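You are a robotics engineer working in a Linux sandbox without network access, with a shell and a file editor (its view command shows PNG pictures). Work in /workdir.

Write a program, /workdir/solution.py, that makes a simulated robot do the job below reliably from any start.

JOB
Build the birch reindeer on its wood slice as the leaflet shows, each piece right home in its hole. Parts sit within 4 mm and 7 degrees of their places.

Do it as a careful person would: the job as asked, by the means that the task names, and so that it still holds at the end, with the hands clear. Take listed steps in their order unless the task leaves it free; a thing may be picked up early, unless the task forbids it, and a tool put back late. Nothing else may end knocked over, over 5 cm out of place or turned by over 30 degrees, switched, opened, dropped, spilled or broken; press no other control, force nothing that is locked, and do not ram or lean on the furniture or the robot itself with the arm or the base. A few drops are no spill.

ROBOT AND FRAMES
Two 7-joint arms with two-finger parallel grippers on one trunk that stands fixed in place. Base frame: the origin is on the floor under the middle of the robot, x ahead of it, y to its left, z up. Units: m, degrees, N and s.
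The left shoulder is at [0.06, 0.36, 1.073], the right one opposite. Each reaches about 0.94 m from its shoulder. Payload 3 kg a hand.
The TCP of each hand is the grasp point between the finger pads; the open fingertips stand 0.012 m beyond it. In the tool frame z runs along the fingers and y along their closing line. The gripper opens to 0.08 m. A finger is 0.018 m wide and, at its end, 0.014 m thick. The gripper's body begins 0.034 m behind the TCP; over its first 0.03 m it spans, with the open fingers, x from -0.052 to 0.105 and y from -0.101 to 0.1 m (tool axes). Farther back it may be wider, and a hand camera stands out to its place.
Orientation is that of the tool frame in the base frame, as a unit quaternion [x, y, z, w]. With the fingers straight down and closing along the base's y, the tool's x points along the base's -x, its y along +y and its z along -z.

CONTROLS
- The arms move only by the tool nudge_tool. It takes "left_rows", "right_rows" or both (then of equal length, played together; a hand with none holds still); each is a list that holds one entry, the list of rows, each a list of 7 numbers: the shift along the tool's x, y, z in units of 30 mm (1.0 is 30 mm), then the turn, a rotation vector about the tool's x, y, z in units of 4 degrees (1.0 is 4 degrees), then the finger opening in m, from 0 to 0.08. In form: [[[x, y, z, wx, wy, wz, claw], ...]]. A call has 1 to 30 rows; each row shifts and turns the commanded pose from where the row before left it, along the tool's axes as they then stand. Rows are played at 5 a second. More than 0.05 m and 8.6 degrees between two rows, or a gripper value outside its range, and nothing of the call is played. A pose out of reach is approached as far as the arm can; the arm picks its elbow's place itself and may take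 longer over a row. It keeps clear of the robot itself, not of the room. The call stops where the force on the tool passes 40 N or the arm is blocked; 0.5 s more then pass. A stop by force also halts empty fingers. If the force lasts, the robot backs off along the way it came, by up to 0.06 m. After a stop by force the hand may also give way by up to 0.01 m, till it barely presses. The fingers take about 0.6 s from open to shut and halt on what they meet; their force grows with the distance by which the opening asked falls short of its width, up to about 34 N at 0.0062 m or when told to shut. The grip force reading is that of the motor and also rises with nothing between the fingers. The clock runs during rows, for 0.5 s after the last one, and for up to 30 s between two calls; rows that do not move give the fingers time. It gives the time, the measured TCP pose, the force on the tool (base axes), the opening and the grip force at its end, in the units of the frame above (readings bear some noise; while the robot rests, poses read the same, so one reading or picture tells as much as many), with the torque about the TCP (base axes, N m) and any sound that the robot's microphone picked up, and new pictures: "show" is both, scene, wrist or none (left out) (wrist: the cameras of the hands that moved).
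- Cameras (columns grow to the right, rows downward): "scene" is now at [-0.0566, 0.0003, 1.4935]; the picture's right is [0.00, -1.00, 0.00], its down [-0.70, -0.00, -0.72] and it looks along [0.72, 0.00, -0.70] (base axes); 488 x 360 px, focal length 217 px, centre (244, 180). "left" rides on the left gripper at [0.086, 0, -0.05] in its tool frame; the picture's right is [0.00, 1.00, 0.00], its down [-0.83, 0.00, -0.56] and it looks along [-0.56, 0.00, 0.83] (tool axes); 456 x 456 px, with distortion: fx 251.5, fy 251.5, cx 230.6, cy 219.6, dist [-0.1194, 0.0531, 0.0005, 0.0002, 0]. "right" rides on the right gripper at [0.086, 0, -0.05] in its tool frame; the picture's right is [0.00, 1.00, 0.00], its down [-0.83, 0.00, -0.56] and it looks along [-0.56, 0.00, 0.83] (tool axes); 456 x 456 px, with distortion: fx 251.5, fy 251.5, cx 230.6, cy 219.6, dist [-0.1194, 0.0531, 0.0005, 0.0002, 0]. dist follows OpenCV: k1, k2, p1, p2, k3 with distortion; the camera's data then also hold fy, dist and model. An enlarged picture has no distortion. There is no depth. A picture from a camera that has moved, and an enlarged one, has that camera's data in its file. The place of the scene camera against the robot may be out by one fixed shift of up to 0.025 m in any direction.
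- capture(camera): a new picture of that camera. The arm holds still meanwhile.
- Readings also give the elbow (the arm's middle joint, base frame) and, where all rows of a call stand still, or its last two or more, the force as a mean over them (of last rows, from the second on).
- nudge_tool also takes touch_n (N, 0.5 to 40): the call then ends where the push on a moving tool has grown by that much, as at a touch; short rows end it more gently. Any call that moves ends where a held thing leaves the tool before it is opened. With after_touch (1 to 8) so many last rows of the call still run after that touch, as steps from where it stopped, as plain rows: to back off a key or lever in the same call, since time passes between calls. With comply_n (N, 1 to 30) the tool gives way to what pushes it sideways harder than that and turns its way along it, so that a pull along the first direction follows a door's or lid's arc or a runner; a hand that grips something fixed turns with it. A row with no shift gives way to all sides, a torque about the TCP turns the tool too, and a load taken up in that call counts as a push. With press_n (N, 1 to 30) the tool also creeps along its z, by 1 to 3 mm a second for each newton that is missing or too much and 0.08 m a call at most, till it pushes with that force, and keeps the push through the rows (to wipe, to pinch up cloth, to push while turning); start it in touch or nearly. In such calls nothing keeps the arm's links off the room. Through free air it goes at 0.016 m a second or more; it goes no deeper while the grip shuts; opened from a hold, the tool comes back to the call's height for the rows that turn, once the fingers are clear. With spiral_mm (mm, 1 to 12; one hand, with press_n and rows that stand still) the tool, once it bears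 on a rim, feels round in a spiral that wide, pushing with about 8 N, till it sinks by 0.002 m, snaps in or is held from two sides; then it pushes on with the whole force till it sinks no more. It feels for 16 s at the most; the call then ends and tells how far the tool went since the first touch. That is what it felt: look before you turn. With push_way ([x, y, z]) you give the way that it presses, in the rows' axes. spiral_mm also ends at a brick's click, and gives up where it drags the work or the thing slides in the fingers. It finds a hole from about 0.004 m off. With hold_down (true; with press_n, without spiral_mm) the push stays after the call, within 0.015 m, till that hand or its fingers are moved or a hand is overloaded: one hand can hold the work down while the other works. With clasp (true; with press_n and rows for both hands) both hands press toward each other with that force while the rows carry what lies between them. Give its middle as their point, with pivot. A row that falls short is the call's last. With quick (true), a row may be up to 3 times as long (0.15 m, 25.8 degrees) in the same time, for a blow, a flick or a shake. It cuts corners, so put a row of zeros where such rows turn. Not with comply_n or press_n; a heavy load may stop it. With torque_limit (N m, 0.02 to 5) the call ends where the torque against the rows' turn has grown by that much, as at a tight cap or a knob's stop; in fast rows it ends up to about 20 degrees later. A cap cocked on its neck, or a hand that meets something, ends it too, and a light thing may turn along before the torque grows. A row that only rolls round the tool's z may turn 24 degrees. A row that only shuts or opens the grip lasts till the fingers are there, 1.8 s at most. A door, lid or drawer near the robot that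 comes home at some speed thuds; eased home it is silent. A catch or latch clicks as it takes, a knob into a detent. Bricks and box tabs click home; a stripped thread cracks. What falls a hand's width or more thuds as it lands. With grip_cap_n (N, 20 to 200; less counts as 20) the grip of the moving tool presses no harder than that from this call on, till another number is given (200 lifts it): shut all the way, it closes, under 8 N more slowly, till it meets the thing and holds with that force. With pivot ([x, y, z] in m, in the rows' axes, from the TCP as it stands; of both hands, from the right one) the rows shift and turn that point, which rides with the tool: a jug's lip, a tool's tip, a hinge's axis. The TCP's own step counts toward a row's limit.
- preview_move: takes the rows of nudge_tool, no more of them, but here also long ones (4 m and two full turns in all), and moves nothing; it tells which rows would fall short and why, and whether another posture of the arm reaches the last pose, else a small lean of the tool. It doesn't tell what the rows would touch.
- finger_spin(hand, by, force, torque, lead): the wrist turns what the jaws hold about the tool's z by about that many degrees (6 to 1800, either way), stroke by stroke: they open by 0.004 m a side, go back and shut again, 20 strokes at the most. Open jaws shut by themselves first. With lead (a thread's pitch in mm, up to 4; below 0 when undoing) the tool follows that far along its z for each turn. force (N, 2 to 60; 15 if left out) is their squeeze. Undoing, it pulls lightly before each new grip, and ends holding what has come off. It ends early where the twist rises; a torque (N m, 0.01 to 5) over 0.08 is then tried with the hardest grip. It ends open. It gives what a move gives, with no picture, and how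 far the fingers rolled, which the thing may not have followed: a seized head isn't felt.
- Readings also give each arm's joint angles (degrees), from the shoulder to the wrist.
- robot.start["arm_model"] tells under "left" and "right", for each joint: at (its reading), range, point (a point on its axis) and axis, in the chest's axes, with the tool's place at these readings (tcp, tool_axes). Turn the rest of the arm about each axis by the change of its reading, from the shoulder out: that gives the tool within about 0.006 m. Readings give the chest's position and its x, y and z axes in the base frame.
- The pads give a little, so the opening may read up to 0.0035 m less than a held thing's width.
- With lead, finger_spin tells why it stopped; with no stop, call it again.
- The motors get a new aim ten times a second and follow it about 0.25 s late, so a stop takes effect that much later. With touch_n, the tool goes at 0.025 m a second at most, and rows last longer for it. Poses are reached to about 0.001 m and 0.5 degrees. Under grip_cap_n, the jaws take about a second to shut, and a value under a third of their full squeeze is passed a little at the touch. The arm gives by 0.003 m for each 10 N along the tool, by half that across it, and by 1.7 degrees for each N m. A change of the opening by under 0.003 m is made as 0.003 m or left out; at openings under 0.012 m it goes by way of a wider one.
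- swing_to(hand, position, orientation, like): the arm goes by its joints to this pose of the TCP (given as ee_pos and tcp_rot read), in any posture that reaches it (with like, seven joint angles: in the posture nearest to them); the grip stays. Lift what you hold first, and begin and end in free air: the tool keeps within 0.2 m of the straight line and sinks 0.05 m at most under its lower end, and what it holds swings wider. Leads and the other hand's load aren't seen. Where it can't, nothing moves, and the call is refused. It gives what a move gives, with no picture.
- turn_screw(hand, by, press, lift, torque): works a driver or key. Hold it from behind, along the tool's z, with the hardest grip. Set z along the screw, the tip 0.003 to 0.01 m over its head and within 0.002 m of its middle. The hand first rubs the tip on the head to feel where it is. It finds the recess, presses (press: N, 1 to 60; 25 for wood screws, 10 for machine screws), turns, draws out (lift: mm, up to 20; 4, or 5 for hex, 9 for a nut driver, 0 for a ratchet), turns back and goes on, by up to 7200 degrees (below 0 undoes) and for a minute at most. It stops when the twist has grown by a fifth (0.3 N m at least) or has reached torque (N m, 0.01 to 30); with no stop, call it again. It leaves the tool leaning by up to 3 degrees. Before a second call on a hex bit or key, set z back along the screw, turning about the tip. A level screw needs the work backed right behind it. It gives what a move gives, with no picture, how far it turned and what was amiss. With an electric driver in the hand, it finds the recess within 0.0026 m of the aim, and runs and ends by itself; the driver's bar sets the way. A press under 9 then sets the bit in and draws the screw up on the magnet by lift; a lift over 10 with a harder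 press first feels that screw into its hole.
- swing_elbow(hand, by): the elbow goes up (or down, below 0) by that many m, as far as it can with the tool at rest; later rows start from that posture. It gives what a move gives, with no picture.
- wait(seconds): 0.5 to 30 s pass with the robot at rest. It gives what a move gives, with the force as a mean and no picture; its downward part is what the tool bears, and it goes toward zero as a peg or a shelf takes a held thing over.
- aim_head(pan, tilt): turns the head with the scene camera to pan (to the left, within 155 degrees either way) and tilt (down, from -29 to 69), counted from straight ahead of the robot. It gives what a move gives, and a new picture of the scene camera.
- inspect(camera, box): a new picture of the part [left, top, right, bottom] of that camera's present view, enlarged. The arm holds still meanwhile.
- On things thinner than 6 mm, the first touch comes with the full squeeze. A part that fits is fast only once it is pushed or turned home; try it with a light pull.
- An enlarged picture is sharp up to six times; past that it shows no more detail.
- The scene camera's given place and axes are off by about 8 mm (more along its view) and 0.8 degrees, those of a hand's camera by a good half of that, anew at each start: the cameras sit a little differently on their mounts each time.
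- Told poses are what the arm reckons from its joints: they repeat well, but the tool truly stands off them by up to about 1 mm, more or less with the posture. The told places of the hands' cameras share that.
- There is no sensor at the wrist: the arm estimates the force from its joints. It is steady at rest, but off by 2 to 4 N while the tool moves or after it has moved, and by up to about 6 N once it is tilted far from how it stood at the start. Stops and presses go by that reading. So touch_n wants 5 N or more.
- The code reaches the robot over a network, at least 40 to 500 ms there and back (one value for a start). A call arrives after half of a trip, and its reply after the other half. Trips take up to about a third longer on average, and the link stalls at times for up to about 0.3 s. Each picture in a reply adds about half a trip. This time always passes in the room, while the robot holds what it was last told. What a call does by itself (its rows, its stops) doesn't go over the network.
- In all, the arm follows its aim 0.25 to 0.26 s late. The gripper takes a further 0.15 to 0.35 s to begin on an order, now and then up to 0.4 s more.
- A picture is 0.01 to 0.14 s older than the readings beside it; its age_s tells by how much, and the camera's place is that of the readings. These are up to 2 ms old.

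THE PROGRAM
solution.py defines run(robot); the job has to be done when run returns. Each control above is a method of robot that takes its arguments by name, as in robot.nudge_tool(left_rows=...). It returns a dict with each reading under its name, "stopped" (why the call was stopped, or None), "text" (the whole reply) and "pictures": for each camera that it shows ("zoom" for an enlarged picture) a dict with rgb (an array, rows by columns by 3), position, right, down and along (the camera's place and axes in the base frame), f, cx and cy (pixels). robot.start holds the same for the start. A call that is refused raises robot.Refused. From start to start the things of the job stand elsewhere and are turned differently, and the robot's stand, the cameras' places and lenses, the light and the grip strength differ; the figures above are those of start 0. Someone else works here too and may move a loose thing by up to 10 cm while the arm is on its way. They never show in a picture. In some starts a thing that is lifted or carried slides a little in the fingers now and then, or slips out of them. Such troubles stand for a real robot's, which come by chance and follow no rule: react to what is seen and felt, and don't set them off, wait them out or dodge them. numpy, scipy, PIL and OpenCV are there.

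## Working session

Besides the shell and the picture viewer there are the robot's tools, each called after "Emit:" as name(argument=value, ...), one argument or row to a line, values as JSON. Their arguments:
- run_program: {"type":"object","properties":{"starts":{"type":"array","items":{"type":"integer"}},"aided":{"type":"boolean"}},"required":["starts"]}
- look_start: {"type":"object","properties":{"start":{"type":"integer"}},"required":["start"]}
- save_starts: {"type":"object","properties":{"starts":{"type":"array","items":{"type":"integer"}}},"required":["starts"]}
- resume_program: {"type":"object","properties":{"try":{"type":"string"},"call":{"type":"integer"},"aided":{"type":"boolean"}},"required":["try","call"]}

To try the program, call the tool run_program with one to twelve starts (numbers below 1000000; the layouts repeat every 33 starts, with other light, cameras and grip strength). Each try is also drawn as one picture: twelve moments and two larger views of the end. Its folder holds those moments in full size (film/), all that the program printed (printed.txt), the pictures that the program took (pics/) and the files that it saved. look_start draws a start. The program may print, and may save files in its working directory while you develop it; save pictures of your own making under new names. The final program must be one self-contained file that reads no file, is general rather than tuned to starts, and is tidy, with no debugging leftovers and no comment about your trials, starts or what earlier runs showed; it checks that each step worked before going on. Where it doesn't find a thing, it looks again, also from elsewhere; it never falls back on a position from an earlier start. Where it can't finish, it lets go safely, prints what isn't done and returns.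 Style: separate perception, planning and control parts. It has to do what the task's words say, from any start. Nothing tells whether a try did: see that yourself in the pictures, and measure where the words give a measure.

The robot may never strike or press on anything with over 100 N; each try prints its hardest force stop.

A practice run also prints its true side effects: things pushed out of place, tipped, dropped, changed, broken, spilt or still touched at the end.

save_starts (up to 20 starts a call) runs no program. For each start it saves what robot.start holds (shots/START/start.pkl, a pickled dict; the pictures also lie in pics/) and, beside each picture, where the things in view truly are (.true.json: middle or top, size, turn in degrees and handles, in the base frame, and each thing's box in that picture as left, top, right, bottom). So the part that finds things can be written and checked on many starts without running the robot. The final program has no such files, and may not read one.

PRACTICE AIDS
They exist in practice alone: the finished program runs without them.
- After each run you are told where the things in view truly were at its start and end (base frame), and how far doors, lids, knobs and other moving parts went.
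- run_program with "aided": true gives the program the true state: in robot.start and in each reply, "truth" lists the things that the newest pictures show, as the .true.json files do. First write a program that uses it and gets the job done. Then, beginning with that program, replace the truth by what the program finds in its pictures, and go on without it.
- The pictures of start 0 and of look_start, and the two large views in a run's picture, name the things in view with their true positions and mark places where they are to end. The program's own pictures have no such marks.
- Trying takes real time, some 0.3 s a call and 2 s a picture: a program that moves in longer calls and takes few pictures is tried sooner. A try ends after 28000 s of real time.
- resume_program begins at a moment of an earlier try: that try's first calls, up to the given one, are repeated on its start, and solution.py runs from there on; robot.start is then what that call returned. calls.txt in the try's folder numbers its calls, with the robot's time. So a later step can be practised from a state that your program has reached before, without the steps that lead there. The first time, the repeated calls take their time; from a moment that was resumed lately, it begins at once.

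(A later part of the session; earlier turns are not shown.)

```bash
cd /workdir; cat src/00_head* src/10_geometry* src/20_models*
```

```text
"""Builds the birch reindeer on its wood slice, in the leaflet's order.

Parts: geometry, part models, perception, planning, control, and the job itself.
Lengths are in m, angles in degrees, poses are 4x4 matrices in the robot's base frame.
"""
import collections
import contextlib
import copy
import functools
import itertools
from dataclasses import dataclass, field, replace

import cv2
import numpy as np
from scipy import ndimage
from scipy.optimize import least_squares
from scipy.spatial import cKDTree
from scipy.spatial.transform import Rotation

MM = 0.001
X, Y, Z = np.eye(3)
WORKSPACE = ((0.46, 1.02), (-0.52, 0.64))   # the stretch of x and y that the hands can work on
TABLE_GUESS = 0.74                          # the table's height, till it is measured
TALLEST = 0.275                             # the leaflets' height
LEAFLET_LEAN = 27                           # how far from upright they stand, at the least


class Trouble(Exception):
    """A step did not work out; the message says what was seen or felt."""


class NoRoute(Trouble):
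    """A hand has no free way to a goal."""


class Refusal(NoRoute):
    """The robot would not make a move."""


# ======================================================================================
# Geometry
# ======================================================================================

def unit(v):
    v = np.asarray(v, float)
    return v / np.maximum(np.linalg.norm(v, axis=-1, keepdims=True), 1e-12)


def frame(rotation=None, position=(0, 0, 0)):
    pose = np.eye(4)
    if rotation is not None:
        pose[:3, :3] = rotation
    pose[:3, 3] = position
    return pose


def shift(x=0.0, y=0.0, z=0.0):
    return frame(None, (x, y, z))


def turn(axis, degrees):
    return frame(Rotation.from_rotvec(unit(axis) * np.radians(degrees)).as_matrix())


def inverse(pose):
    return np.linalg.inv(pose)


def apply(pose, points):
    return np.asarray(points) @ pose[:3, :3].T + pose[:3, 3]


def moved(pose, offset):
    """The pose shifted by an offset in base axes."""
    return shift(*offset) @ pose


def twisted(pose, step):
    """The pose after a small shift and rotation vector (radians), both in its own axes."""
    return pose @ frame(Rotation.from_rotvec(step[3:]).as_matrix(), step[:3])


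def nudged(pose, steps, axes=np.eye(3)):
    """The pose after each of many small shifts and turns about its origin, given in other axes."""
    poses = np.tile(pose, (len(steps), 1, 1))
    poses[:, :3, :3] = Rotation.from_rotvec(steps[:, 3:] @ axes.T).as_matrix() @ pose[:3, :3]
    poses[:, :3, 3] += steps[:, :3] @ axes.T
    return poses


def difference(a, b):
    """The step for which twisted(a, step) is b."""
    rel = inverse(a) @ b
    return np.r_[rel[:3, 3], Rotation.from_matrix(rel[:3, :3]).as_rotvec()]


def gap(a, b):
    """Distance and angle between two poses."""
    step = difference(a, b)
    return np.linalg.norm(step[:3]), np.degrees(np.linalg.norm(step[3:]))


def line(a, b, stride, turning=7.0):
    """Poses on the straight way from a to b, at most a stride and so many degrees apart."""
    (distance, angle), step = gap(a, b), difference(a, b)
    count = int(max(distance / stride, angle / turning)) + 1
    return [twisted(a, step * (k + 1) / count) for k in range(count)]


def angle_between(u, v):
    return np.degrees(np.arccos(np.clip(unit(u) @ unit(v), -1, 1)))


def heading(direction):
    return np.degrees(np.arctan2(direction[1], direction[0]))


def wrap(degrees):
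    return (degrees + 180) % 360 - 180


def ramp(values, low, high):
    return np.clip((values - low) / (high - low), 0, 1)


def spread(points, count):
    """An even selection of so many points."""
    return points[np.linspace(0, len(points) - 1, min(count, len(points))).astype(int)]


def swing(u, v):
    """The smallest rotation that takes direction u to direction v."""
    axis = np.cross(u, v)
    return turn(axis, angle_between(u, v)) if np.linalg.norm(axis) > 1e-9 else np.eye(4)


@dataclass
class Solid:
    """A box, optionally cut round: about one axis (a cylinder) or about its origin (a ball)."""
    low: np.ndarray
    high: np.ndarray
    pose: np.ndarray = field(default_factory=lambda: np.eye(4))
    round_axes: np.ndarray = None
    radius: float = 0.0

    def at(self, pose):
        return Solid(self.low, self.high, pose @ self.pose, self.round_axes, self.radius)

    def grown(self, margin):
        return Solid(self.low - margin, self.high + margin, self.pose, self.round_axes, self.radius + margin)

    def local(self, points):
        return (points - self.pose[:3, 3]) @ self.pose[:3, :3]

    def distance(self, points):
        """Signed distance of points from the surface, never overrated."""
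        p = self.local(points)
        out = np.maximum(self.low - p, p - self.high)
        if self.round_axes is not None:
            radial = np.linalg.norm(p * self.round_axes, axis=-1, keepdims=True) - self.radius
            flat = np.where(self.round_axes > 0, out, -1.0).max(-1, keepdims=True)
            along = np.where(self.round_axes > 0, -1.0, out).max(-1, keepdims=True)
            out = np.concatenate([np.maximum(radial, flat), along], -1)
        return np.linalg.norm(np.maximum(out, 0), axis=-1) + np.minimum(out.max(-1), 0)

    def span(self, origin, directions):
        """How far along rays from one origin they enter and leave; enter > leave for a miss."""
        o, d = self.local(origin), directions @ self.pose[:3, :3]
        d = np.where(np.abs(d) < 1e-9, 1e-9, d)
        a, b = (self.low - o) / d, (self.high - o) / d
        enter, leave = np.minimum(a, b).max(-1), np.maximum(a, b).min(-1)
        if self.round_axes is not None:
            o, d = o * self.round_axes, d * self.round_axes
            square = (d * d).sum(-1)
            middle = -(d @ o) / square
            half = middle ** 2 - (o @ o - self.radius ** 2) / square
            root = np.sqrt(np.maximum(half, 0))
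            enter = np.where(half > 0, np.maximum(enter, middle - root), np.inf)
            leave = np.minimum(leave, middle + root)
        return enter, leave

    def surface(self, spacing):
        """Points spread over the surface."""
        counts = np.ceil((self.high - self.low) / spacing).astype(int) + 1
        ticks = [np.linspace(a, b, n) for a, b, n in zip(self.low, self.high, counts)]
        p = np.stack(np.meshgrid(*ticks, indexing="ij"), -1).reshape(-1, 3)
        p = p[(np.isclose(p, self.low) | np.isclose(p, self.high)).any(1)]
        if self.round_axes is not None:
            radial = np.linalg.norm(p * self.round_axes, axis=1, keepdims=True)
            p = p * np.where(self.round_axes > 0, np.minimum(1, self.radius / (radial + 1e-9)), 1)
        return apply(self.pose, p)


def box(low, high):
    return Solid(np.array(low) * MM, np.array(high) * MM)


def rod(radius, bottom, top):
    """An upright cylinder; sizes in mm, as for box, log and ball."""
    return Solid(np.array([-radius, -radius, bottom]) * MM, np.array([radius, radius, top]) * MM,
                 round_axes=X + Y, radius=radius * MM)


def log(radius, length, flat):
    """A cylinder along x, cut flat so far under its axis."""
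    return Solid(np.array([-length / 2, -radius, -flat]) * MM, np.array([length / 2, radius, radius]) * MM,
                 round_axes=Y + Z, radius=radius * MM)


def ball(radius):
    return Solid(-np.ones(3) * radius * MM, np.ones(3) * radius * MM, round_axes=np.ones(3), radius=radius * MM)


def hidden(eye, points, solids, slack=0.6 * MM):
    """Which points one of the solids hides from the eye."""
    reach = np.linalg.norm(points - eye, axis=-1)
    directions = (points - eye) / reach[..., None]
    covered = np.zeros(reach.shape, bool)
    for solid in solids:
        enter, leave = solid.span(eye, directions)
        covered |= np.minimum(leave, reach) - np.maximum(enter, 0) > slack
    return covered


class Hull:
    """Solids that move together, for telling how clear they are of other things."""

    def __init__(self, solids, spacing):
        self.solids = solids
        self.points = np.concatenate([s.surface(spacing) for s in solids])
        self.low, self.high = self.points.min(0), self.points.max(0)

    def clearance(self, points, enough):
        for axis in (2, 0, 1):
            points = points[(points[:, axis] > self.low[axis] - enough) & (points[:, axis] < self.high[axis] + enough)]
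        return min([enough] + [s.distance(points).min() for s in self.solids if len(points)])


# ======================================================================================
# Models of the kit and of the gripper (sizes in mm)
#
# A part's z points out of the hole that it sits in, and a log's x the way the reindeer faces.
# An edge is an array of samples: a point, the tangent there, and the way to its dark side, if any.
# ======================================================================================

PALE, BARK, RED, DARK, NOT_TABLE = range(5)
DOWN = frame(np.diag([-1.0, 1.0, -1.0]))
SPINS = [turn(Z, a) for a in range(0, 360, 15)]
FULLY_OPEN = 0.08
FINGER_CORNERS = np.array([(9, 9.6), (6.6, 12.4)]) * MM        # x and z of the fingertip's outline
SKIM, CLOSE_SKIM = 2.3 * MM, 1.0 * MM                         # how far over the table it takes a low thing, and a flat one
PUSH_GAP = 5 * MM                                             # how far behind a thing the fingers come down to push it
SLICE_HEIGHT = 24 * MM
LEG_HOLES = [(42, 11), (42, -11), (-42, 11), (-42, -11)]


def at_mm(x=0.0, y=0.0, z=0.0):
    return shift(x * MM, y * MM, z * MM)


def circle(centre, radius, axis=Z, count=36, dark=False):
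    u = unit(np.cross(axis, Y if abs(axis[1]) < 0.9 else X))
    t = np.linspace(0, 2 * np.pi, count, endpoint=False)[:, None]
    out = np.cos(t) * u + np.sin(t) * np.cross(axis, u)
    return np.stack([(np.array(centre) + radius * out) * MM, np.cross(axis, out), -out * dark], 1)


def segment(a, b, count, dark=(0, 0, 0)):
    a, b = np.array(a, float), np.array(b, float)
    points = a + (np.arange(count)[:, None] + 0.7) / (count + 0.4) * (b - a)
    return np.stack([points * MM, np.tile(unit(b - a), (count, 1)), np.tile(dark, (count, 1))], 1)


def slot(x, y, length, width):
    middle = np.array([x, y, 0])
    corners = [middle + (i * width / 2, j * length / 2, 0) for i, j in ((1, 1), (-1, 1), (-1, -1), (1, -1))]
    return np.concatenate([segment(a, b, 5, unit(middle - (a + b) / 2))
                           for a, b in zip(corners, corners[1:] + corners[:1])])


def draped(edge, radius):
    """An edge drawn in plan, laid onto the top of a log of this radius."""
    y = edge[:, 0, 1]
    z = np.sqrt((radius * MM) ** 2 - y ** 2)
    edge[:, 0, 2] = z
    edge[:, 1:, 2] = -edge[:, 1:, 1] * (y / z)[:, None]
    return edge


def placed_edge(pose, edge):
    edge = edge @ pose[:3, :3].T
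    edge[:, 0] += pose[:3, 3]
    return edge


def log_edges(radius, length, flat):
    half = np.sqrt(radius ** 2 - flat ** 2)
    edges = []
    for s in (1, -1):
        end = circle((s * length / 2, 0, 0), radius, X, 48)
        edges += [end[end[:, 0, 2] > -flat * MM],
                  segment((s * length / 2, -half, -flat), (s * length / 2, half, -flat), 12),
                  segment((-length / 2, s * half, -flat), (length / 2, s * half, -flat), 16)]
    return edges


def box_edges(solid, spacing=2.0):
    corners = np.array(list(itertools.product(*zip(solid.low, solid.high))))
    return [segment(apply(solid.pose, a) / MM, apply(solid.pose, b) / MM, int(np.linalg.norm(b - a) / MM / spacing) + 1)
            for a, b in itertools.combinations(corners, 2) if np.count_nonzero(a != b) == 1]


def silhouette(solid, eye):
    """The edge along which the eye's rays graze a round solid."""
    across, r = solid.local(eye) / MM * solid.round_axes, solid.radius / MM
    distance = max(np.linalg.norm(across), r * 1.01)
    centre, breadth = unit(across) * r * r / distance, r * np.sqrt(1 - (r / distance) ** 2)
    if solid.round_axes.all():
        return placed_edge(solid.pose, circle(centre, breadth, unit(across), 48))
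    axis = 1 - solid.round_axes
    side = breadth * np.cross(axis, unit(across))
    a, b = axis * solid.low / MM + centre, axis * solid.high / MM + centre
    count = int(np.clip(np.linalg.norm(b - a) / 1.2, 12, 36))
    edge = np.concatenate([segment(a + s * side, b + s * side, count) for s in (1, -1)])
    return placed_edge(solid.pose, edge[(edge[:, 0] >= solid.low - 1e-6).all(1)])


@dataclass(eq=False)
class Grip:
    """Where the tool stands in a part's frame, how wide the part is there, and how much it is disliked."""
    pose: np.ndarray
    width: float
    cost: float = 0.0
    rough: bool = False     # the part may turn as the fingers shut, and then be thinner

    @property
    def opening(self):
        """How far the fingers open to come and to go."""
        return min(self.width + 12 * MM, FULLY_OPEN)


def grips_at(points, width, tilts, ways=(0,), heading=0):
    """Grips at points (x, z, cost) that close along y and are tilted about that line."""
    return [Grip(turn(Z, heading) @ at_mm(x, 0, z) @ turn(Y, sign * tilt) @ turn(Z, way) @ DOWN, width * MM, cost + 0.012 * tilt)
            for x, z, cost in points for tilt in tilts for sign in ((1, -1) if tilt % 180 else (1,)) for way in ways]


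def skimming(height, lean, skim):
    """The tool over a point that is so high above the table, leaning towards x, its fingertips no lower than the skim."""
    sine, cosine = abs(np.sin(np.radians(lean))), np.cos(np.radians(lean))
    back = ((FINGER_CORNERS @ (sine, cosine)).max() + skim - height) / cosine
    return turn(Y, lean) @ shift(z=max(0.0, back)) @ DOWN


def grips_lying(rest, z, width, leans, skim=SKIM):
    """Grips at a point on the axis of a part that has fallen into a rest along x."""
    point = apply(rest, z * MM * Z)
    return [Grip(inverse(rest) @ shift(*point) @ skimming(point[2], lean, skim) @ turn(Z, way), width * MM, 2.5)
            for lean in leans for way in (0, 180)]


@dataclass(eq=False)
class Kind:
    """All that is known beforehand about one kind of thing."""
    name: str
    colour: int
    solids: list
    rests: list                                       # poses on a table at z = 0, the usual one first
    edges: list = field(default_factory=list)
    rounded: list = field(default_factory=list)       # solids whose silhouette shows
    spots: list = field(default_factory=list)         # dark marks
    spins: bool = False                               # it is the same all round its z
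    twins: list = field(default_factory=list)         # other turns that leave it the same
    grips: list = field(default_factory=list)
    entry: float = 0.0                                # how far it travels from its hole's mouth to home
    hole_x: float = 0.0                               # where along x it is plugged together
    count: int = 1
    propped: int = 0                                  # in so many of the first rests it is in a block, or balanced
< truncated lines 379-397 >
...el, for a kind that is the same all round."""
        return pose @ turn(Z, heading(pose[2, :2])) if self.spins and abs(pose[2, 2]) < 0.99 else pose

    def aligned(self, pose, other):
        """The same placing, turned as much like another as this kind's symmetry allows."""
        if not self.spins:
            return pose
        axis = pose[:3, 2] * (-1 if self.twins and pose[:3, 2] @ other[:3, 2] < 0 else 1)
        return frame((swing(other[:3, 2], axis) @ other)[:3, :3], pose[:3, 3])

    def at_rest(self, pose, ground):
        """The rest on level ground that is next to a pose; None if there is none near it."""
        rests = sorted(self.rests, key=lambda rest: abs(pose[2, 3] - ground - rest[2, 3]))
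        for rest, twin in itertools.product(rests, self.symmetries[::len(SPINS) // 2 if self.spins else 1]):
            change = pose @ twin @ inverse(rest)
            if angle_between(change[:3, 2], Z) < 12 and abs(pose[2, 3] - ground - rest[2, 3]) < 5 * MM:
                return shift(*pose[:2, 3], ground) @ turn(Z, heading(change[:3, 0])) @ rest
        return None

    def outline(self, pose, eye):
        """The edges that can be seen from the eye, in the part's own frame."""
        eye = apply(inverse(pose), eye)
        edge = np.concatenate(self.edges + [silhouette(s, eye) for s in self.rounded])
        return edge[(self.distance(edge[:, 0]) > -0.25 * MM) & ~hidden(eye, edge[:, 0], self.solids)]


def peg_kind(name, radius, length, rests, entry, count):
    half = length / 2
    shank, lying = rod(radius, 2 - half, half - 2), at_mm(z=radius) @ turn(Y, 90)
    return Kind(name, PALE, [shank, rod(radius - 2, -half, half)], [*rests, at_mm(z=half), lying],
                [circle((0, 0, s * z), r, count=24) for s in (1, -1) for z, r in ((half, radius - 2), (half - 2, radius))],
                [shank], spins=True, twins=[turn(Y, 180)], entry=entry * MM, count=count, propped=2 * len(rests),
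                grips=grips_at([(0, half - 21, 0), (0, half - 11, 0.7), (0, half - 5, 1.2)], 2 * radius, range(0, 91, 15))
                + grips_lying(lying, half - 13, 2 * radius, (0, 15, 30, 45))
                + [grip for z in np.arange(0, half - 18, 7) for grip in grips_lying(lying, z, 2 * radius, (-20, 0, 20))])


def lever_limit(trunk):
    """How far from its middle a log can be held, in mm: any farther and it droops in the fingers, or they miss it."""
    return min(trunk.high[0] / MM - 12, 42)


def log_kind(name, radius, length, flat, features, spots, entry, hole_x=0, knobs=()):
    trunk, half = log(radius, length, flat), length / 2
    farthest = lever_limit(trunk)
    places = [(f * farthest, 5, 1.5 * f * f) for f in np.linspace(-1, 1, 7)]
    grips = grips_at(places, 2 * radius, (0, 10, 20, 30, 45, 60), (0, 180))
    grips += [Grip(turn(X, roll) @ grip.pose, grip.width, grip.cost + 1.5) for roll in (12, -12)
              for grip in grips_at([(x, 8, cost) for x, _, cost in places], 2 * radius, (0, 15, 35), (0, 180))]
    grips += grips_at([(s * farthest, 0, 2) for s in (1, -1)], 2 * radius, (90, 120, 150, 180), (0, 180))
    if length * MM < FULLY_OPEN:
        grips += grips_at([(0, 6, 1.2)], length, (0, 15, 30, 45, 90, 135, 180), (0, 180), heading=90)
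    return Kind(name, PALE, [trunk, *knobs],
                [at_mm(z=flat), at_mm(z=radius) @ turn(X, 180), at_mm(z=half) @ turn(Y, 90), at_mm(z=half) @ turn(Y, -90)],
                log_edges(radius, length, flat) + features, [trunk, *knobs], spots,
                grips=grips, entry=entry * MM, hole_x=hole_x * MM)


def pin_kind(name, colour, radius, length):
    head, shank = ball(radius), rod(2.5, 2 - length, 0)
    lying = at_mm(z=radius) @ turn(Y, np.degrees(np.arccos((radius - 2.4) / (length - 2))))
    return Kind(name, colour, [head, shank, rod(1.3, -length, 0)], [at_mm(z=length), at_mm(z=radius) @ turn(Y, 180), lying],
                [circle((0, 0, -length), 1.25, count=12), circle((0, 0, 2 - length), 2.5, count=12)], [head, shank],
                spins=True, entry=(length - radius) * MM, propped=2,
                grips=grips_at([(0, 6, 0)], 2 * radius, range(0, 91, 10))
                + grips_lying(lying, 3, 2 * radius, (-40, -20, 0, 15, 30, 45)))


def antler_kind():
    def bar(a, b, width):
        along = np.array([b[0] - a[0], 0, b[1] - a[1]])
        return box((-width / 2, -2, 0), (width / 2, 2, np.linalg.norm(along))).at(at_mm(a[0], 0, a[1]) @ swing(Z, along))

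    solids = [box((-4, -2, -14), (4, 2, 0)), box((-2.7, -0.9, -16), (2.7, 0.9, -13)), bar((0, 0), (22.2, 54.6), 6.9),
              bar((7.5, 16.3), (33.3, 23.8), 5.5), bar((14.5, 34.2), (37.7, 41.9), 5.5), bar((8.3, 24), (1.8, 49.1), 5.5)]
    grips = grips_at([(10, 28, 0), (13, 37, 0.3), (19, 47, 0.8), (3, 42, 1.0), (29, 39, 1.2), (25, 21, 1.2)],
                     4, (0, 15, 30, 45, 60, 90), (0, 180))
    grips += grips_at([(0, -7, 0.5)], 4, (90, 120, 150, 180), (0, 180))
    lying = [at_mm(z=2) @ turn(Y, 90) @ turn(Z, side) for side in (90, -90)]
    grips += [grip for rest in lying for grip in grips_lying(rest, -8, 8, (-25, 0), CLOSE_SKIM)]
    return Kind("antler", DARK, solids, [at_mm(z=20.5), *lying], [edge for s in solids for edge in box_edges(s)],
                grips=grips, entry=14.5 * MM, count=2, propped=1)


SLICE = Kind("slice", NOT_TABLE, [rod(78, -SLICE_HEIGHT / MM, 0)], [shift(z=SLICE_HEIGHT)],
             [circle((0, 0, 0), 78, count=60)] + [circle((x, y, 0), 6.2, count=24, dark=True) for x, y in LEG_HOLES],
             spots=[(x, y, 0) for x, y in LEG_HOLES])
LEG = peg_kind("leg", 6, 85, rests=[at_mm(z=48.5)], entry=14, count=4)
NECK = peg_kind("neck", 8, 60, rests=[], entry=18, count=1)
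BODY = log_kind("body", 26, 135, 17,
                [draped(circle((44, 0, 0), 8.15, dark=True), 26), draped(circle((-54, 0, 0), 2.65, count=20, dark=True), 26)]
                + [circle((x, y, -17), 6.2, count=12, dark=True) for x, y in LEG_HOLES],
                [(44, 0, 26), (-54, 0, 26)], entry=12)
HEAD = log_kind("head", 20, 72, 14,
                [draped(slot(-14, y, 8.4, 4.4), 20) for y in (7.5, -7.5)]
                + [circle((36, 0, 0), 2.65, X, 20, dark=True), circle((-14, 0, -14), 8.15, dark=True)],
                [(-14, 6, 19), (-14, -6, 19), (12, 14, 15), (12, -14, 15), (-14, 0, -14)], entry=14, hole_x=-14,
                knobs=[ball(3).at(at_mm(12, y, 13.4)) for y in (13.4, -13.4)])
COLLAR = Kind("collar", RED, [rod(14.8, -6.8, 6.8)], [at_mm(z=7), at_mm(z=15) @ turn(Y, 90)],
              [circle((0, 0, z), r) for z in (6.8, -6.8) for r in (14.75, 9.2)], [rod(14.9, -6.5, 6.5)],
              spins=True, twins=[turn(Y, 180)], entry=42 * MM,
              grips=grips_at([(0, 10.5, 0)], 30, (0, 15, 30, 45)) + grips_at([(0, 0, 1)], 30, (45, 90)))
TAIL = pin_kind("tail", PALE, 11, 29.5)
NOSE = pin_kind("nose", RED, 10, 26.5)
ANTLER = antler_kind()
LEG_BLOCK = Kind("leg block", NOT_TABLE, [box((-75, -47.5, -20), (75, 47.5, 0))], [at_mm(z=20)])
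ANTLER_BLOCK = Kind("antler block", NOT_TABLE, [box((-25, -88, -20), (25, 88, 0))], [at_mm(z=20)])
BLOCKS = {LEG: LEG_BLOCK, ANTLER: ANTLER_BLOCK}
PEGS, LOGS, PINS = (LEG, NECK), (BODY, HEAD), (TAIL, NOSE)
KINDS = [SLICE, LEG_BLOCK, ANTLER_BLOCK, BODY, HEAD, LEG, NECK, TAIL, COLLAR, NOSE, ANTLER]


@dataclass(eq=False)
class Thing:
    kind: Kind
    pose: np.ndarray

    @property
    def position(self):
        return self.pose[:3, 3]

    @property
    def solids(self):
        return [s.at(self.pose) for s in self.kind.solids]

    @property
    def points(self):
        return apply(self.pose, self.kind.points)

    @property
    def tip(self):
        return apply(self.pose, self.kind.tip)

    @property
    def mouth(self):
        """For a part in its seat: where its tip was as it began to enter."""
        return self.tip + self.kind.entry * self.pose[:3, 2]

    @property
    def on_its_ball(self):
        return self.kind in PINS and self.pose[2, 2] < -0.9

    def at(self, pose):
        return Thing(self.kind, pose @ self.pose)


def centred(load, grip):
    """A part in the tool frame, after the fingers have drawn it to their middle and turned a peg along their pads."""
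    pinched, axis = apply(load.pose, grip.pose[:3, 3] * ((0, 0, 1) if load.kind.spins else 1)), load.pose[:3, 2]
    turning = swing(axis, axis * (1, 0, 1)) if load.kind in PEGS else np.eye(4)
    return load.at(shift(*pinched * (1, 0, 1)) @ turning @ shift(*-pinched))


def joined(things):
    """Things that are plugged together as one thing, in the first one's frame."""
    parts = [t.at(inverse(things[0].pose)) for t in things]
    edges = []
    for part in parts:
        edge = placed_edge(part.pose, np.concatenate(part.kind.edges))
        room = np.min([s.distance(edge[:, 0]) for p in parts if p is not part for s in p.solids] + [np.ones(len(edge))], 0)
        edges.append(edge[room > 0.6 * MM])
    return Thing(Kind(things[0].kind.name, PALE, [s for p in parts for s in p.solids], [], edges,
                      [s.at(p.pose) for p in parts for s in p.kind.rounded]), things[0].pose)


@dataclass(eq=False)
class Seat:
    """Where a part belongs in its parent's frame, and which of the built parts show where that is."""
    kind: Kind
    parent: Kind
    pose: np.ndarray
    guides: tuple
    snug: bool = False      # a small plug, with little more than a millimetre of lead-in
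    sag: np.ndarray = field(default_factory=lambda: np.eye(4))      # how it settles in the joints' play


SEATS = [*[Seat(LEG, SLICE, at_mm(x, y, 28.5), (SLICE, LEG)) for x, y in LEG_HOLES],
         Seat(BODY, SLICE, at_mm(z=76), (SLICE, LEG)),
         Seat(NECK, BODY, at_mm(44, 0, 38), (BODY,)),
         Seat(TAIL, BODY, at_mm(-54, 0, 37.5), (BODY, NECK), True),
         Seat(COLLAR, BODY, at_mm(44, 0, 33), (BODY, NECK)),
         Seat(HEAD, BODY, at_mm(58, 0, 68), (BODY, NECK), sag=at_mm(5, 0, -2) @ turn(Y, 10)),
         *[Seat(ANTLER, HEAD, at_mm(-14, 7.5 * side, 20) @ turn(Z, 90 * side), (HEAD,), True) for side in (1, -1)],
         Seat(NOSE, HEAD, at_mm(46) @ turn(Y, 90), (HEAD,), True)]


PALM = [box((-20, -101, -60), (20, 101, -34)), box((-31, -101, -115), (31, 101, -58)),
        box((-52, -35, -90), (-28, 35, -45)), rod(48, -200, -100), box((-40, -40, -165), (88, 40, -115))]
CAMERA_HOUSING = [box((73, -14, -85), (108, 14, -49)), box((20, -14, -100), (90, 14, -62))]
CAMERA_MOUNT = frame(np.array([[0, -0.8271, -0.5621], [1, 0, 0], [0, -0.5621, 0.8271]]), (0.086, 0, -0.05))


def finger_solids(opening):
    """The fingers in the tool frame; the pad's far corners are cut off."""
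    w = opening / MM / 2
    finger = [*[box((-x, w, -10), (x, w + 14, z)) for x, z in FINGER_CORNERS / MM],
              box((-10.5, w + 4, -36), (10.5, w + 27, -20)), box((-10, w + 3, -20), (10, w + 20, -9))]
    return finger + [s.at(turn(Z, 180)) for s in finger]


@functools.cache
def gripper_hulls(opening):
    return [Hull(finger_solids(opening), 5 * MM), Hull(PALM, 12 * MM), Hull(CAMERA_HOUSING, 12 * MM)]


def room_around(hulls, points, enough):
    return min(hull.clearance(points, enough) for hull in hulls)


def fits(kind, grip):
    """Whether the gripper can come to a grip and shut on it without touching the part elsewhere."""
    points = apply(inverse(grip.pose), kind.points)
    coming = np.concatenate([points + back * MM * Z for back in (0, 15, 30, 45)])
    return (room_around(gripper_hulls(grip.width + 4 * MM), points, 5 * MM) > 1.5 * MM
            and room_around(gripper_hulls(grip.opening), coming, 5 * MM) > 3 * MM)


@functools.cache
def usable_grips(kind):
    return [grip for grip in kind.grips if fits(kind, grip)]


def grips_for(part):
    """The grips on a loose part. A log that has rolled off its flat can also be taken across as it lies."""
    kind = part.kind
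    if kind not in LOGS or abs(part.pose[2, 0]) > 0.3 or part.pose[2, 2] > 0.9:
        return usable_grips(kind)
    roll, farthest = turn(X, heading(part.pose[2, [2, 1]])), lever_limit(kind.solids[0])
    _, y, z = apply(roll, kind.solids[0].surface(2 * MM)).T
    between = y[np.abs(z - 3 * MM) < 13 * MM]
    middle = inverse(roll) @ shift(y=between.min() + np.ptp(between) / 2)
    places = [(x, 3, 1) for x in np.linspace(-farthest, farthest, 7)]
    across = [replace(grip, pose=middle @ grip.pose, rough=True)
              for grip in grips_at(places, round(np.ptp(between) / MM), (0, 15, 30, 45), (0, 180))]
    return usable_grips(kind) + [grip for grip in across if fits(kind, grip)]


def rough_grips(part):
    """Grips from above at all headings, that do no more than get hold of a part as it lies."""
    kind, points, grips = part.kind, part.points, []
    middle = part.tip - 3 * MM * Z if part.on_its_ball else part.position if kind.spins else points.mean(0)
    height, skim = middle[2] - points[:, 2].min(), CLOSE_SKIM if kind is ANTLER else SKIM
    places = (0, 12, -12, 24, -24) if kind in PEGS and abs(part.pose[2, 2]) < 0.3 else (0,)
    for along, towards, lean in itertools.product(places, range(0, 360, 15), (-48, -35, -18, 0, 18, 35, 48)):
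        tool = shift(*middle + along * MM * part.pose[:3, 2]) @ turn(Z, towards) @ skimming(height, lean, skim)
        x, y, z = apply(inverse(tool), points).T
        between = y[(np.abs(x) < 13 * MM) & (z < 13 * MM)]
        width = round(np.ptp(between), 3)
        pose = inverse(part.pose) @ tool @ shift(y=between.min() + width / 2)
        if width < (35 if along else 70) * MM:
            grips.append(Grip(pose, width, width / (25 * MM) + abs(lean) / 40, rough=True))
    return [grip for grip in grips if fits(kind, grip)]


def pushing_grips(part, way):
    """Ways to set nearly shut fingers just behind a part, so as to push it in a level direction."""
    rear, grips = part.position + ((part.points - part.position) @ way).min() * way, []
    for aside, back, spin in itertools.product((0, 20, -20, 35, -35), (0, 25), range(0, 360, 90)):
        tool = (shift(*rear) @ turn(Z, heading(way)) @ at_mm(-(26 if spin % 180 else 10.5), 0, 12) @ shift(-PUSH_GAP)
                @ turn(X, aside) @ turn(Y, -back) @ turn(Z, spin) @ DOWN)
        grips.append(Grip(inverse(part.pose) @ tool, 0.0, rough=True))
    return [grip for grip in grips if fits(part.kind, grip)]


@functools.cache
def passing_cost(a, b):
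    """How tight it is for two hands to hold a part at once by these grips."""
    if angle_between(a.pose[:3, 2], b.pose[:3, 2]) < 85 or np.linalg.norm((a.pose - b.pose)[:3, 3]) < 22 * MM:
        return np.inf
    other = np.concatenate([hull.points for hull in gripper_hulls(b.opening)])
    room = room_around(gripper_hulls(a.opening), apply(inverse(a.pose) @ b.pose, other), 20 * MM)
    return 2 * (1 - room / (20 * MM)) ** 2 if room > 5 * MM else np.inf


def passing_costs(grips):
    table = np.full((len(grips), len(grips)), np.inf)
    for (i, a), (j, b) in itertools.combinations(enumerate(grips), 2):
        table[i, j] = table[j, i] = passing_cost(a, b)
    return table
```

```bash
cd /workdir; sed -n 1,330p src/40_planning.py
```

```text
# ======================================================================================
# Planning
# ======================================================================================

APPROACH = 60 * MM          # a hand comes to a part, and leaves it, straight along its fingers from this far
SHORT_OF_HOME = 1.0 * MM    # how far above its place a part is let go
ARM_RADIUS = 0.06
ARM_MARGIN = 0.015          # its shape and its posture are known less well than the hand's
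EASY_RANGE = np.radians([(-90, -99, -50, 42, -180, -20, -180), (80, 99, 50, 180, 180, 180, 180)])      # elbow up and out
LONGEST_SWING = np.array([35, 35, 35, 45, 70, 50, 110])     # of each joint at one go
ATTITUDES = np.array([turn(apply(turn(Z, towards), X), lean) @ turn(Z, spin) @ DOWN
                      for lean in range(0, 81, 20) for towards in range(0, 360 if lean else 1, 30)
                      for spin in range(0, 360, 30)])


class Arm:
    """Kinematics of one arm, from the robot's own description of it. Joint angles are in radians here."""

    def __init__(self, model, chest):
        self.zero = np.radians(model["at"])
        self.limits = np.radians(model["range"]).T
        self.points = apply(chest, model["point"])
        self.axes = unit(np.array(model["axis"]) @ chest[:3, :3].T)
        self.tool = chest @ frame(Rotation.from_matrix(np.array(model["tool_axes"]).T).as_matrix(), model["tcp"])
        self.shoulder = self.points[0]

    def forward(self, q):
        """Tool poses, joint points and joint axes for rows of joint angles."""
        poses = np.tile(np.eye(4), (len(q), 1, 1))
        rotation, position = poses[:, :3, :3].copy(), np.zeros((len(q), 3))
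        points, axes = np.zeros((2, len(q), 7, 3))
        for j, (point, axis) in enumerate(zip(self.points, self.axes)):
            points[:, j], axes[:, j] = rotation @ point + position, rotation @ axis
            angle, k = (q[:, j] - self.zero[j])[:, None, None], np.cross(np.eye(3), axis)
            rotation = rotation @ (np.eye(3) + np.sin(angle) * k + (1 - np.cos(angle)) * (k @ k))
            position = points[:, j] - rotation @ point
        poses[:, :3, :3], poses[:, :3, 3] = rotation, position
        return poses @ self.tool, points, axes

    def solve(self, goals, seed=None):
        """Elbow-up joint angles for tool poses, and how strained each posture is: inf where there is none."""
        goals = np.asarray(goals)
        reach = goals[:, :3, 3] - 0.207 * goals[:, :3, 2] - self.shoulder
        q = np.tile(np.radians([0, 30, 0, 95, 0, 55, -45]), (len(goals), 1))
        q[:, 0] = np.arctan2(reach[:, 1], reach[:, 0]) * np.sign(self.axes[0, 2])
        q = q if seed is None else np.broadcast_to(seed, q.shape).copy()
        low, high = np.clip(EASY_RANGE, *self.limits)
        low[6], high[6] = -np.inf, np.inf
        miss, busy = np.ones(len(goals)), np.flatnonzero(np.linalg.norm(reach, axis=1) < 0.81)
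        for k in range(30):
            if len(busy):
                step, miss[busy] = self.improve(goals[busy], q[busy], 0.5 if k < 8 else 0.0)
                q[busy] = np.clip(q[busy] + step, low, high)
                busy = busy[(miss[busy] > 0.2 * MM) | (k < 8)]
        middle = self.limits[:, 6].mean()
        q[:, 6] = (q[:, 6] - middle + np.pi) % (2 * np.pi) - np.pi + middle
        _, _, _, elbow, roll, bend, spin = np.degrees(q).T
        spare = np.degrees(self.limits[1, 6] - middle) - np.abs(spin - np.degrees(middle))
        strain = (2 * ramp(elbow, 70, 42) ** 2 + 2 * ramp(elbow, 140, 170) + 0.5 * (roll / 90) ** 2
                  + ramp(bend, 20, -20) ** 2 * 1.5 + 2 * ramp(spare, 45, 12) ** 2)
        return q, np.where((miss < 1 * MM) & (spare > 12) & (np.abs(roll) < 150), strain, np.inf)

    def improve(self, goals, q, ease):
        """A step towards the goals that also eases the rolls of upper arm and forearm, and the miss before it."""
        poses, points, axes = self.forward(q)
        turning = Rotation.from_matrix(goals[:, :3, :3] @ poses[:, :3, :3].transpose(0, 2, 1)).as_rotvec()
        error = np.concatenate([goals[:, :3, 3] - poses[:, :3, 3], 0.2 * turning], 1)
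        slopes = np.concatenate([np.cross(axes, poses[:, None, :3, 3] - points), 0.2 * axes], 2)
        drift = -ease * q * [0, 0, 1, 0, 0.15, 0, 0]
        wanted = error[..., None] - slopes.transpose(0, 2, 1) @ drift[..., None]
        step = drift + (slopes @ np.linalg.solve(slopes.transpose(0, 2, 1) @ slopes + 1e-4 * np.eye(6), wanted))[..., 0]
        return step / np.maximum(1, np.abs(step).max(1, keepdims=True) / 0.5), np.linalg.norm(error, axis=1)

    def spines(self, q):
        """For rows of joint angles, points along the middle of forearm and wrist, and of the bulge on their inner side."""
        poses, points, axes = self.forward(q)
        elbow, wrist, hand = points[:, 3], points[:, 4], points[:, 6]
        forearm = [wrist + f * (elbow - wrist) for f in np.linspace(0, 1, 7)]
        bulge = [point - 0.065 * np.sign(self.shoulder[1]) * axes[:, 5] for point in forearm[:3]]
        return np.stack(forearm + bulge + [(wrist + hand) / 2, hand - 0.03 * poses[:, :3, 2]], 1)


@dataclass(eq=False)
class Hand:
    """What is known of one hand at present."""
    name: str
    arm: Arm
    lens: tuple                     # its camera's focal length, centre and picture width
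    mount: np.ndarray
    tool: np.ndarray = None
    joints: np.ndarray = None
    opening: float = FULLY_OPEN
    load: Thing = None              # what it holds, in the tool frame
    origin: Thing = None            # how that stood before it was taken up

    @property
    def held(self):
        return self.load.at(self.tool)

    @property
    def grip(self):
        return Grip(inverse(self.load.pose), round(self.opening + 2 * MM, 3))

    @property
    def load_leeway(self):
        rolled = self.load.kind in PINS + LOGS and self.origin.pose[2, 2] < 0.9
        return (ROLLED_LEEWAY if rolled else LOAD_LEEWAY).about(self.tool)

    @property
    def hulls(self):
        return gripper_hulls(round(self.opening, 3)) + ([Hull(self.load.solids, 8 * MM)] if self.load else [])

    def solids(self, tool):
        return [s.at(tool) for s in finger_solids(self.opening) + PALM + CAMERA_HOUSING[:1]]

    def surface(self, tool, joints):
        """Points all over the hand, its load and the forearm."""
        shell = ball(ARM_RADIUS / MM).surface(35 * MM)
        return np.concatenate([apply(tool, hull.points) for hull in self.hulls]
                              + [shell + point for point in self.arm.spines(joints[None])[0]])

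    def outlook(self, tool):
        """The view that its camera would have, without a picture."""
        focal, centre, width = self.lens
        return View(np.empty((width, width, 0)), focal, centre, tool, self.mount, self.solids(tool)[:-1])


@dataclass
class World:
    """What is known of the table at present."""
    left: Hand
    right: Hand
    table: float = TABLE_GUESS
    extent: np.ndarray = field(default_factory=lambda: np.array(WORKSPACE).T)   # the corners of where the kit lay at first
    slice: Thing = None
    built: dict = field(default_factory=dict)       # the things in their seats
    loose: list = field(default_factory=list)
    clutter: np.ndarray = field(default_factory=lambda: np.zeros((0, 3)))
    foreign: np.ndarray = field(default_factory=lambda: np.zeros((0, 3)))      # clutter known not to be of the kit
    refuted: list = field(default_factory=list)     # things that a close look did not find where a wide one had
    shunned: list = field(default_factory=list)     # tool poses at which something went wrong

    @property
    def hands(self):
        return self.left, self.right

    def other(self, hand):
        return self.right if hand is self.left else self.left

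    @property
    def reindeer(self):
        return ([self.slice] if self.slice else []) + list(self.built.values())

    def things(self, without=()):
        return [t for t in self.reindeer + self.loose if t not in without]

    def within(self, points, margin):
        return ((points[:, :2] > self.extent[0] - margin) & (points[:, :2] < self.extent[1] + margin)).all(1)

    def on_table(self, points):
        return bool(self.within(points, 5 * MM).all())

    def over_slice(self, point):
        return bool(self.slice) and np.linalg.norm((point - self.slice.position)[:2]) < SLICE.solids[0].radius

    def ground_under(self, point):
        return self.table + SLICE_HEIGHT * self.over_slice(point)

    def survey(self, views):
        """What wide views show of the places that the kit's parts can have got to."""
        taken = cKDTree(self.foreign[:, :2])
        return Survey(views, self.table, lambda points: self.within(points, 0.1) & (taken.query(points[:, :2])[0] > 5 * MM))

    def blockers(self, without=()):
        """All that may stand in a camera's way, but for the hands."""
        top = box((0, -2000, -50), (2000, 2000, 0)).at(shift(z=self.table))
        return [top] + [s for t in self.things(without) for s in t.solids]

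    def riding_on(self, thing):
        """A built thing, and all that moves with it."""
        if thing.kind is HEAD:
            return [thing] + [t for seat, t in self.built.items() if seat.parent is HEAD]
        return [thing] + [t for t in self.reindeer if t is not thing and thing.kind in (SLICE, BODY)]

    def bears(self, seat):
        """Whether what carries a seat is there."""
        return all(any(t.kind is kind for t in self.reindeer) for kind in (seat.parent, *seat.guides) if kind is not seat.kind)

    def move_together(self, things, pose):
        """Moves things as one, so that the first has this pose."""
        change = pose @ inverse(things[0].pose)
        for thing in things:
            thing.pose = change @ thing.pose

    def place_of(self, seat):
        parent = next(t for t in self.reindeer if t.kind is seat.parent)
        return Thing(seat.kind, parent.pose @ seat.pose)

    def settled_in(self, seat):
        """Where a part is expected once it has been let go in its seat."""
        return Thing(seat.kind, self.place_of(seat).pose @ seat.sag)

    def guides(self, seat):
        return [t for t in self.reindeer if t.kind in seat.guides]

    def site(self, seat, hand):
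        """Points around the mouth of a seat, and of the part that a hand brings to it."""
        points = np.concatenate([t.points for t in self.guides(seat)])
        return np.concatenate([points[np.linalg.norm(points - self.place_of(seat).mouth, axis=1) < 55 * MM], hand.held.points])


class Space:
    """The room that the hands have to move in."""

    def __init__(self, world, without=(), extra=()):
        self.ground_under, self.shunned = world.ground_under, world.shunned
        self.points = np.concatenate([world.clutter, *[t.points for t in world.things(without)], *extra])
        self.tree = cKDTree(self.points)

    def room(self, hulls, tool, spine, enough):
        """How clear a hand and its forearm are of the ground, and of all else."""
        lowest = min((hull.points @ tool[2, :3]).min() for hull in hulls) + tool[2, 3]
        berth = ARM_RADIUS + ARM_MARGIN
        arm = self.tree.query(spine, distance_upper_bound=berth + enough)[0].min() - berth
        return (min(lowest, spine[:, 2].min() - ARM_RADIUS) - self.ground_under(tool[:3, 3]),
                min(arm, room_around(hulls, (self.points - tool[:3, 3]) @ tool[:3, :3], enough)))

    def around(self, point):
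        """The same, for hands that stay close to a point; quicker to ask."""
        part = copy.copy(self)
        part.points = self.points[np.linalg.norm(self.points - point, axis=1) < 0.3]
        return part


def space_of(world, hand, without=()):
    """The room that one hand has while the other stays where it is."""
    other = world.other(hand)
    return Space(world, without, [other.surface(other.tool, other.joints)])


def tightness(room, ample):
    return 4 * max(0.0, 1 - room / ample) ** 3 if room > 0.7 * MM else np.inf


# ---------- routes ----------

def raised(hand, tool, joints, level):
    """The tool lifted till all that it carries is above a level, and drawn in if the arm needs that."""
    lowest = min(apply(tool, hull.points)[:, 2].min() for hull in hand.hulls)
    inward = unit((hand.arm.shoulder - tool[:3, 3]) * (1, 1, 0))
    poses = [moved(tool, max(0.0, level - lowest) * Z + pull * inward) for pull in (0, 0.02, 0.05, 0.09)]
    q, strain = hand.arm.solve(poses, joints)
    first = np.argmax(np.isfinite(strain))
    return poses[first], q[first]


@dataclass
class Route:
    """Tool poses on the way up, tool poses with their joint angles across, and tool poses on the way down."""
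    up: list
    across: list
    down: list


def steps_aside(tool):
    """Offsets by which a hand may get out from under something before it rises; the first is none."""
    level = [apply(turn(Z, heading(-tool[:3, 2]) + angle), X) for angle in (0, 60, -60, 120, -120, 180)]
    return [0 * Z] + [length * way for length in (0.05, 0.1) for way in (-tool[:3, 2], *level)]


def polyline(corners, stride):
    return [pose for a, b in zip(corners, corners[1:]) if gap(a, b)[0] > 0.1 * MM for pose in line(a, b, stride)]


def plan_route(world, hand, goal, floor):
    """The way of a hand to a goal, as low over a floor as there is room."""
    arm, hulls, space, stride = hand.arm, hand.hulls, space_of(world, hand), (25 if hand.load else 42) * MM
    (goal_joints,), (strain,) = arm.solve([goal])
    if not np.isfinite(strain):
        raise NoRoute(f"the {hand.name} hand cannot reach where it has to go")

    def rooms(poses, q):
        return (min(space.room(hulls, pose, spine, 30 * MM)) for pose, spine in zip(poses, arm.spines(q)))

    def ascent(end, joints, offsets, level, needed):
        """The corners of a way from an end of the route up to a level, and the joint angles there. Offsets
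        that lead to no free way are struck off, as they would not for a higher level either."""
        needed = min(needed, next(rooms([end], joints[None])) - 1 * MM)
        while offsets:
            foot = moved(end, offsets[0])
            top, top_joints = raised(hand, foot, joints, level)
            poses = polyline([end, foot, top], 15 * MM) + [top]
            q, strain = arm.solve(poses, joints)
            if (np.isfinite(strain).all() or not offsets[0].any()) and all(room >= needed for room in rooms(poses, q)):
                return [end, foot, top], top_joints
            del offsets[0]
        return None, None

    levels = ([0.0] if gap(hand.tool, goal)[0] < 0.1 else []) + list(world.table + np.arange(floor, 0.42, 0.04))
    for wide, narrow in ((25 * MM, 8 * MM), (10 * MM, 2 * MM)):
        exits, entries = steps_aside(hand.tool), steps_aside(goal)
        for level in levels:
            (up, qa), (down, qb) = (ascent(hand.tool, hand.joints, exits, level, narrow),
                                    ascent(goal, goal_joints, entries, level, narrow))
            if not (up and down):
                break
            swings = int((np.degrees(np.abs(qb - qa)) / LONGEST_SWING).max()) + 1
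            q = np.linspace(qa, qb, 14 * swings + 1)
            poses = arm.forward(q)[0]
            if all(room >= wide for room in rooms(poses, q)):
                across = list(zip([*poses[14:-1:14], down[-1]], q[14::14]))
                return Route(polyline(up, stride), across, polyline(down[::-1], stride))
    raise NoRoute(f"there is no free way for the {hand.name} hand")


# ---------- where to take and to put a part ----------

@dataclass
class Stand:
    """A tool pose for one grip on a part at a given place."""
    cost: float
    tool: np.ndarray = None


def plan_stands(space, hand, part, grips, seated=False):
    """For each grip, the best tool pose to take a loose part, or to let a part go in its seat."""
    kind, arm, space = part.kind, hand.arm, space.around(part.position)
    way = part.pose[:3, 2] if seated else Z
```

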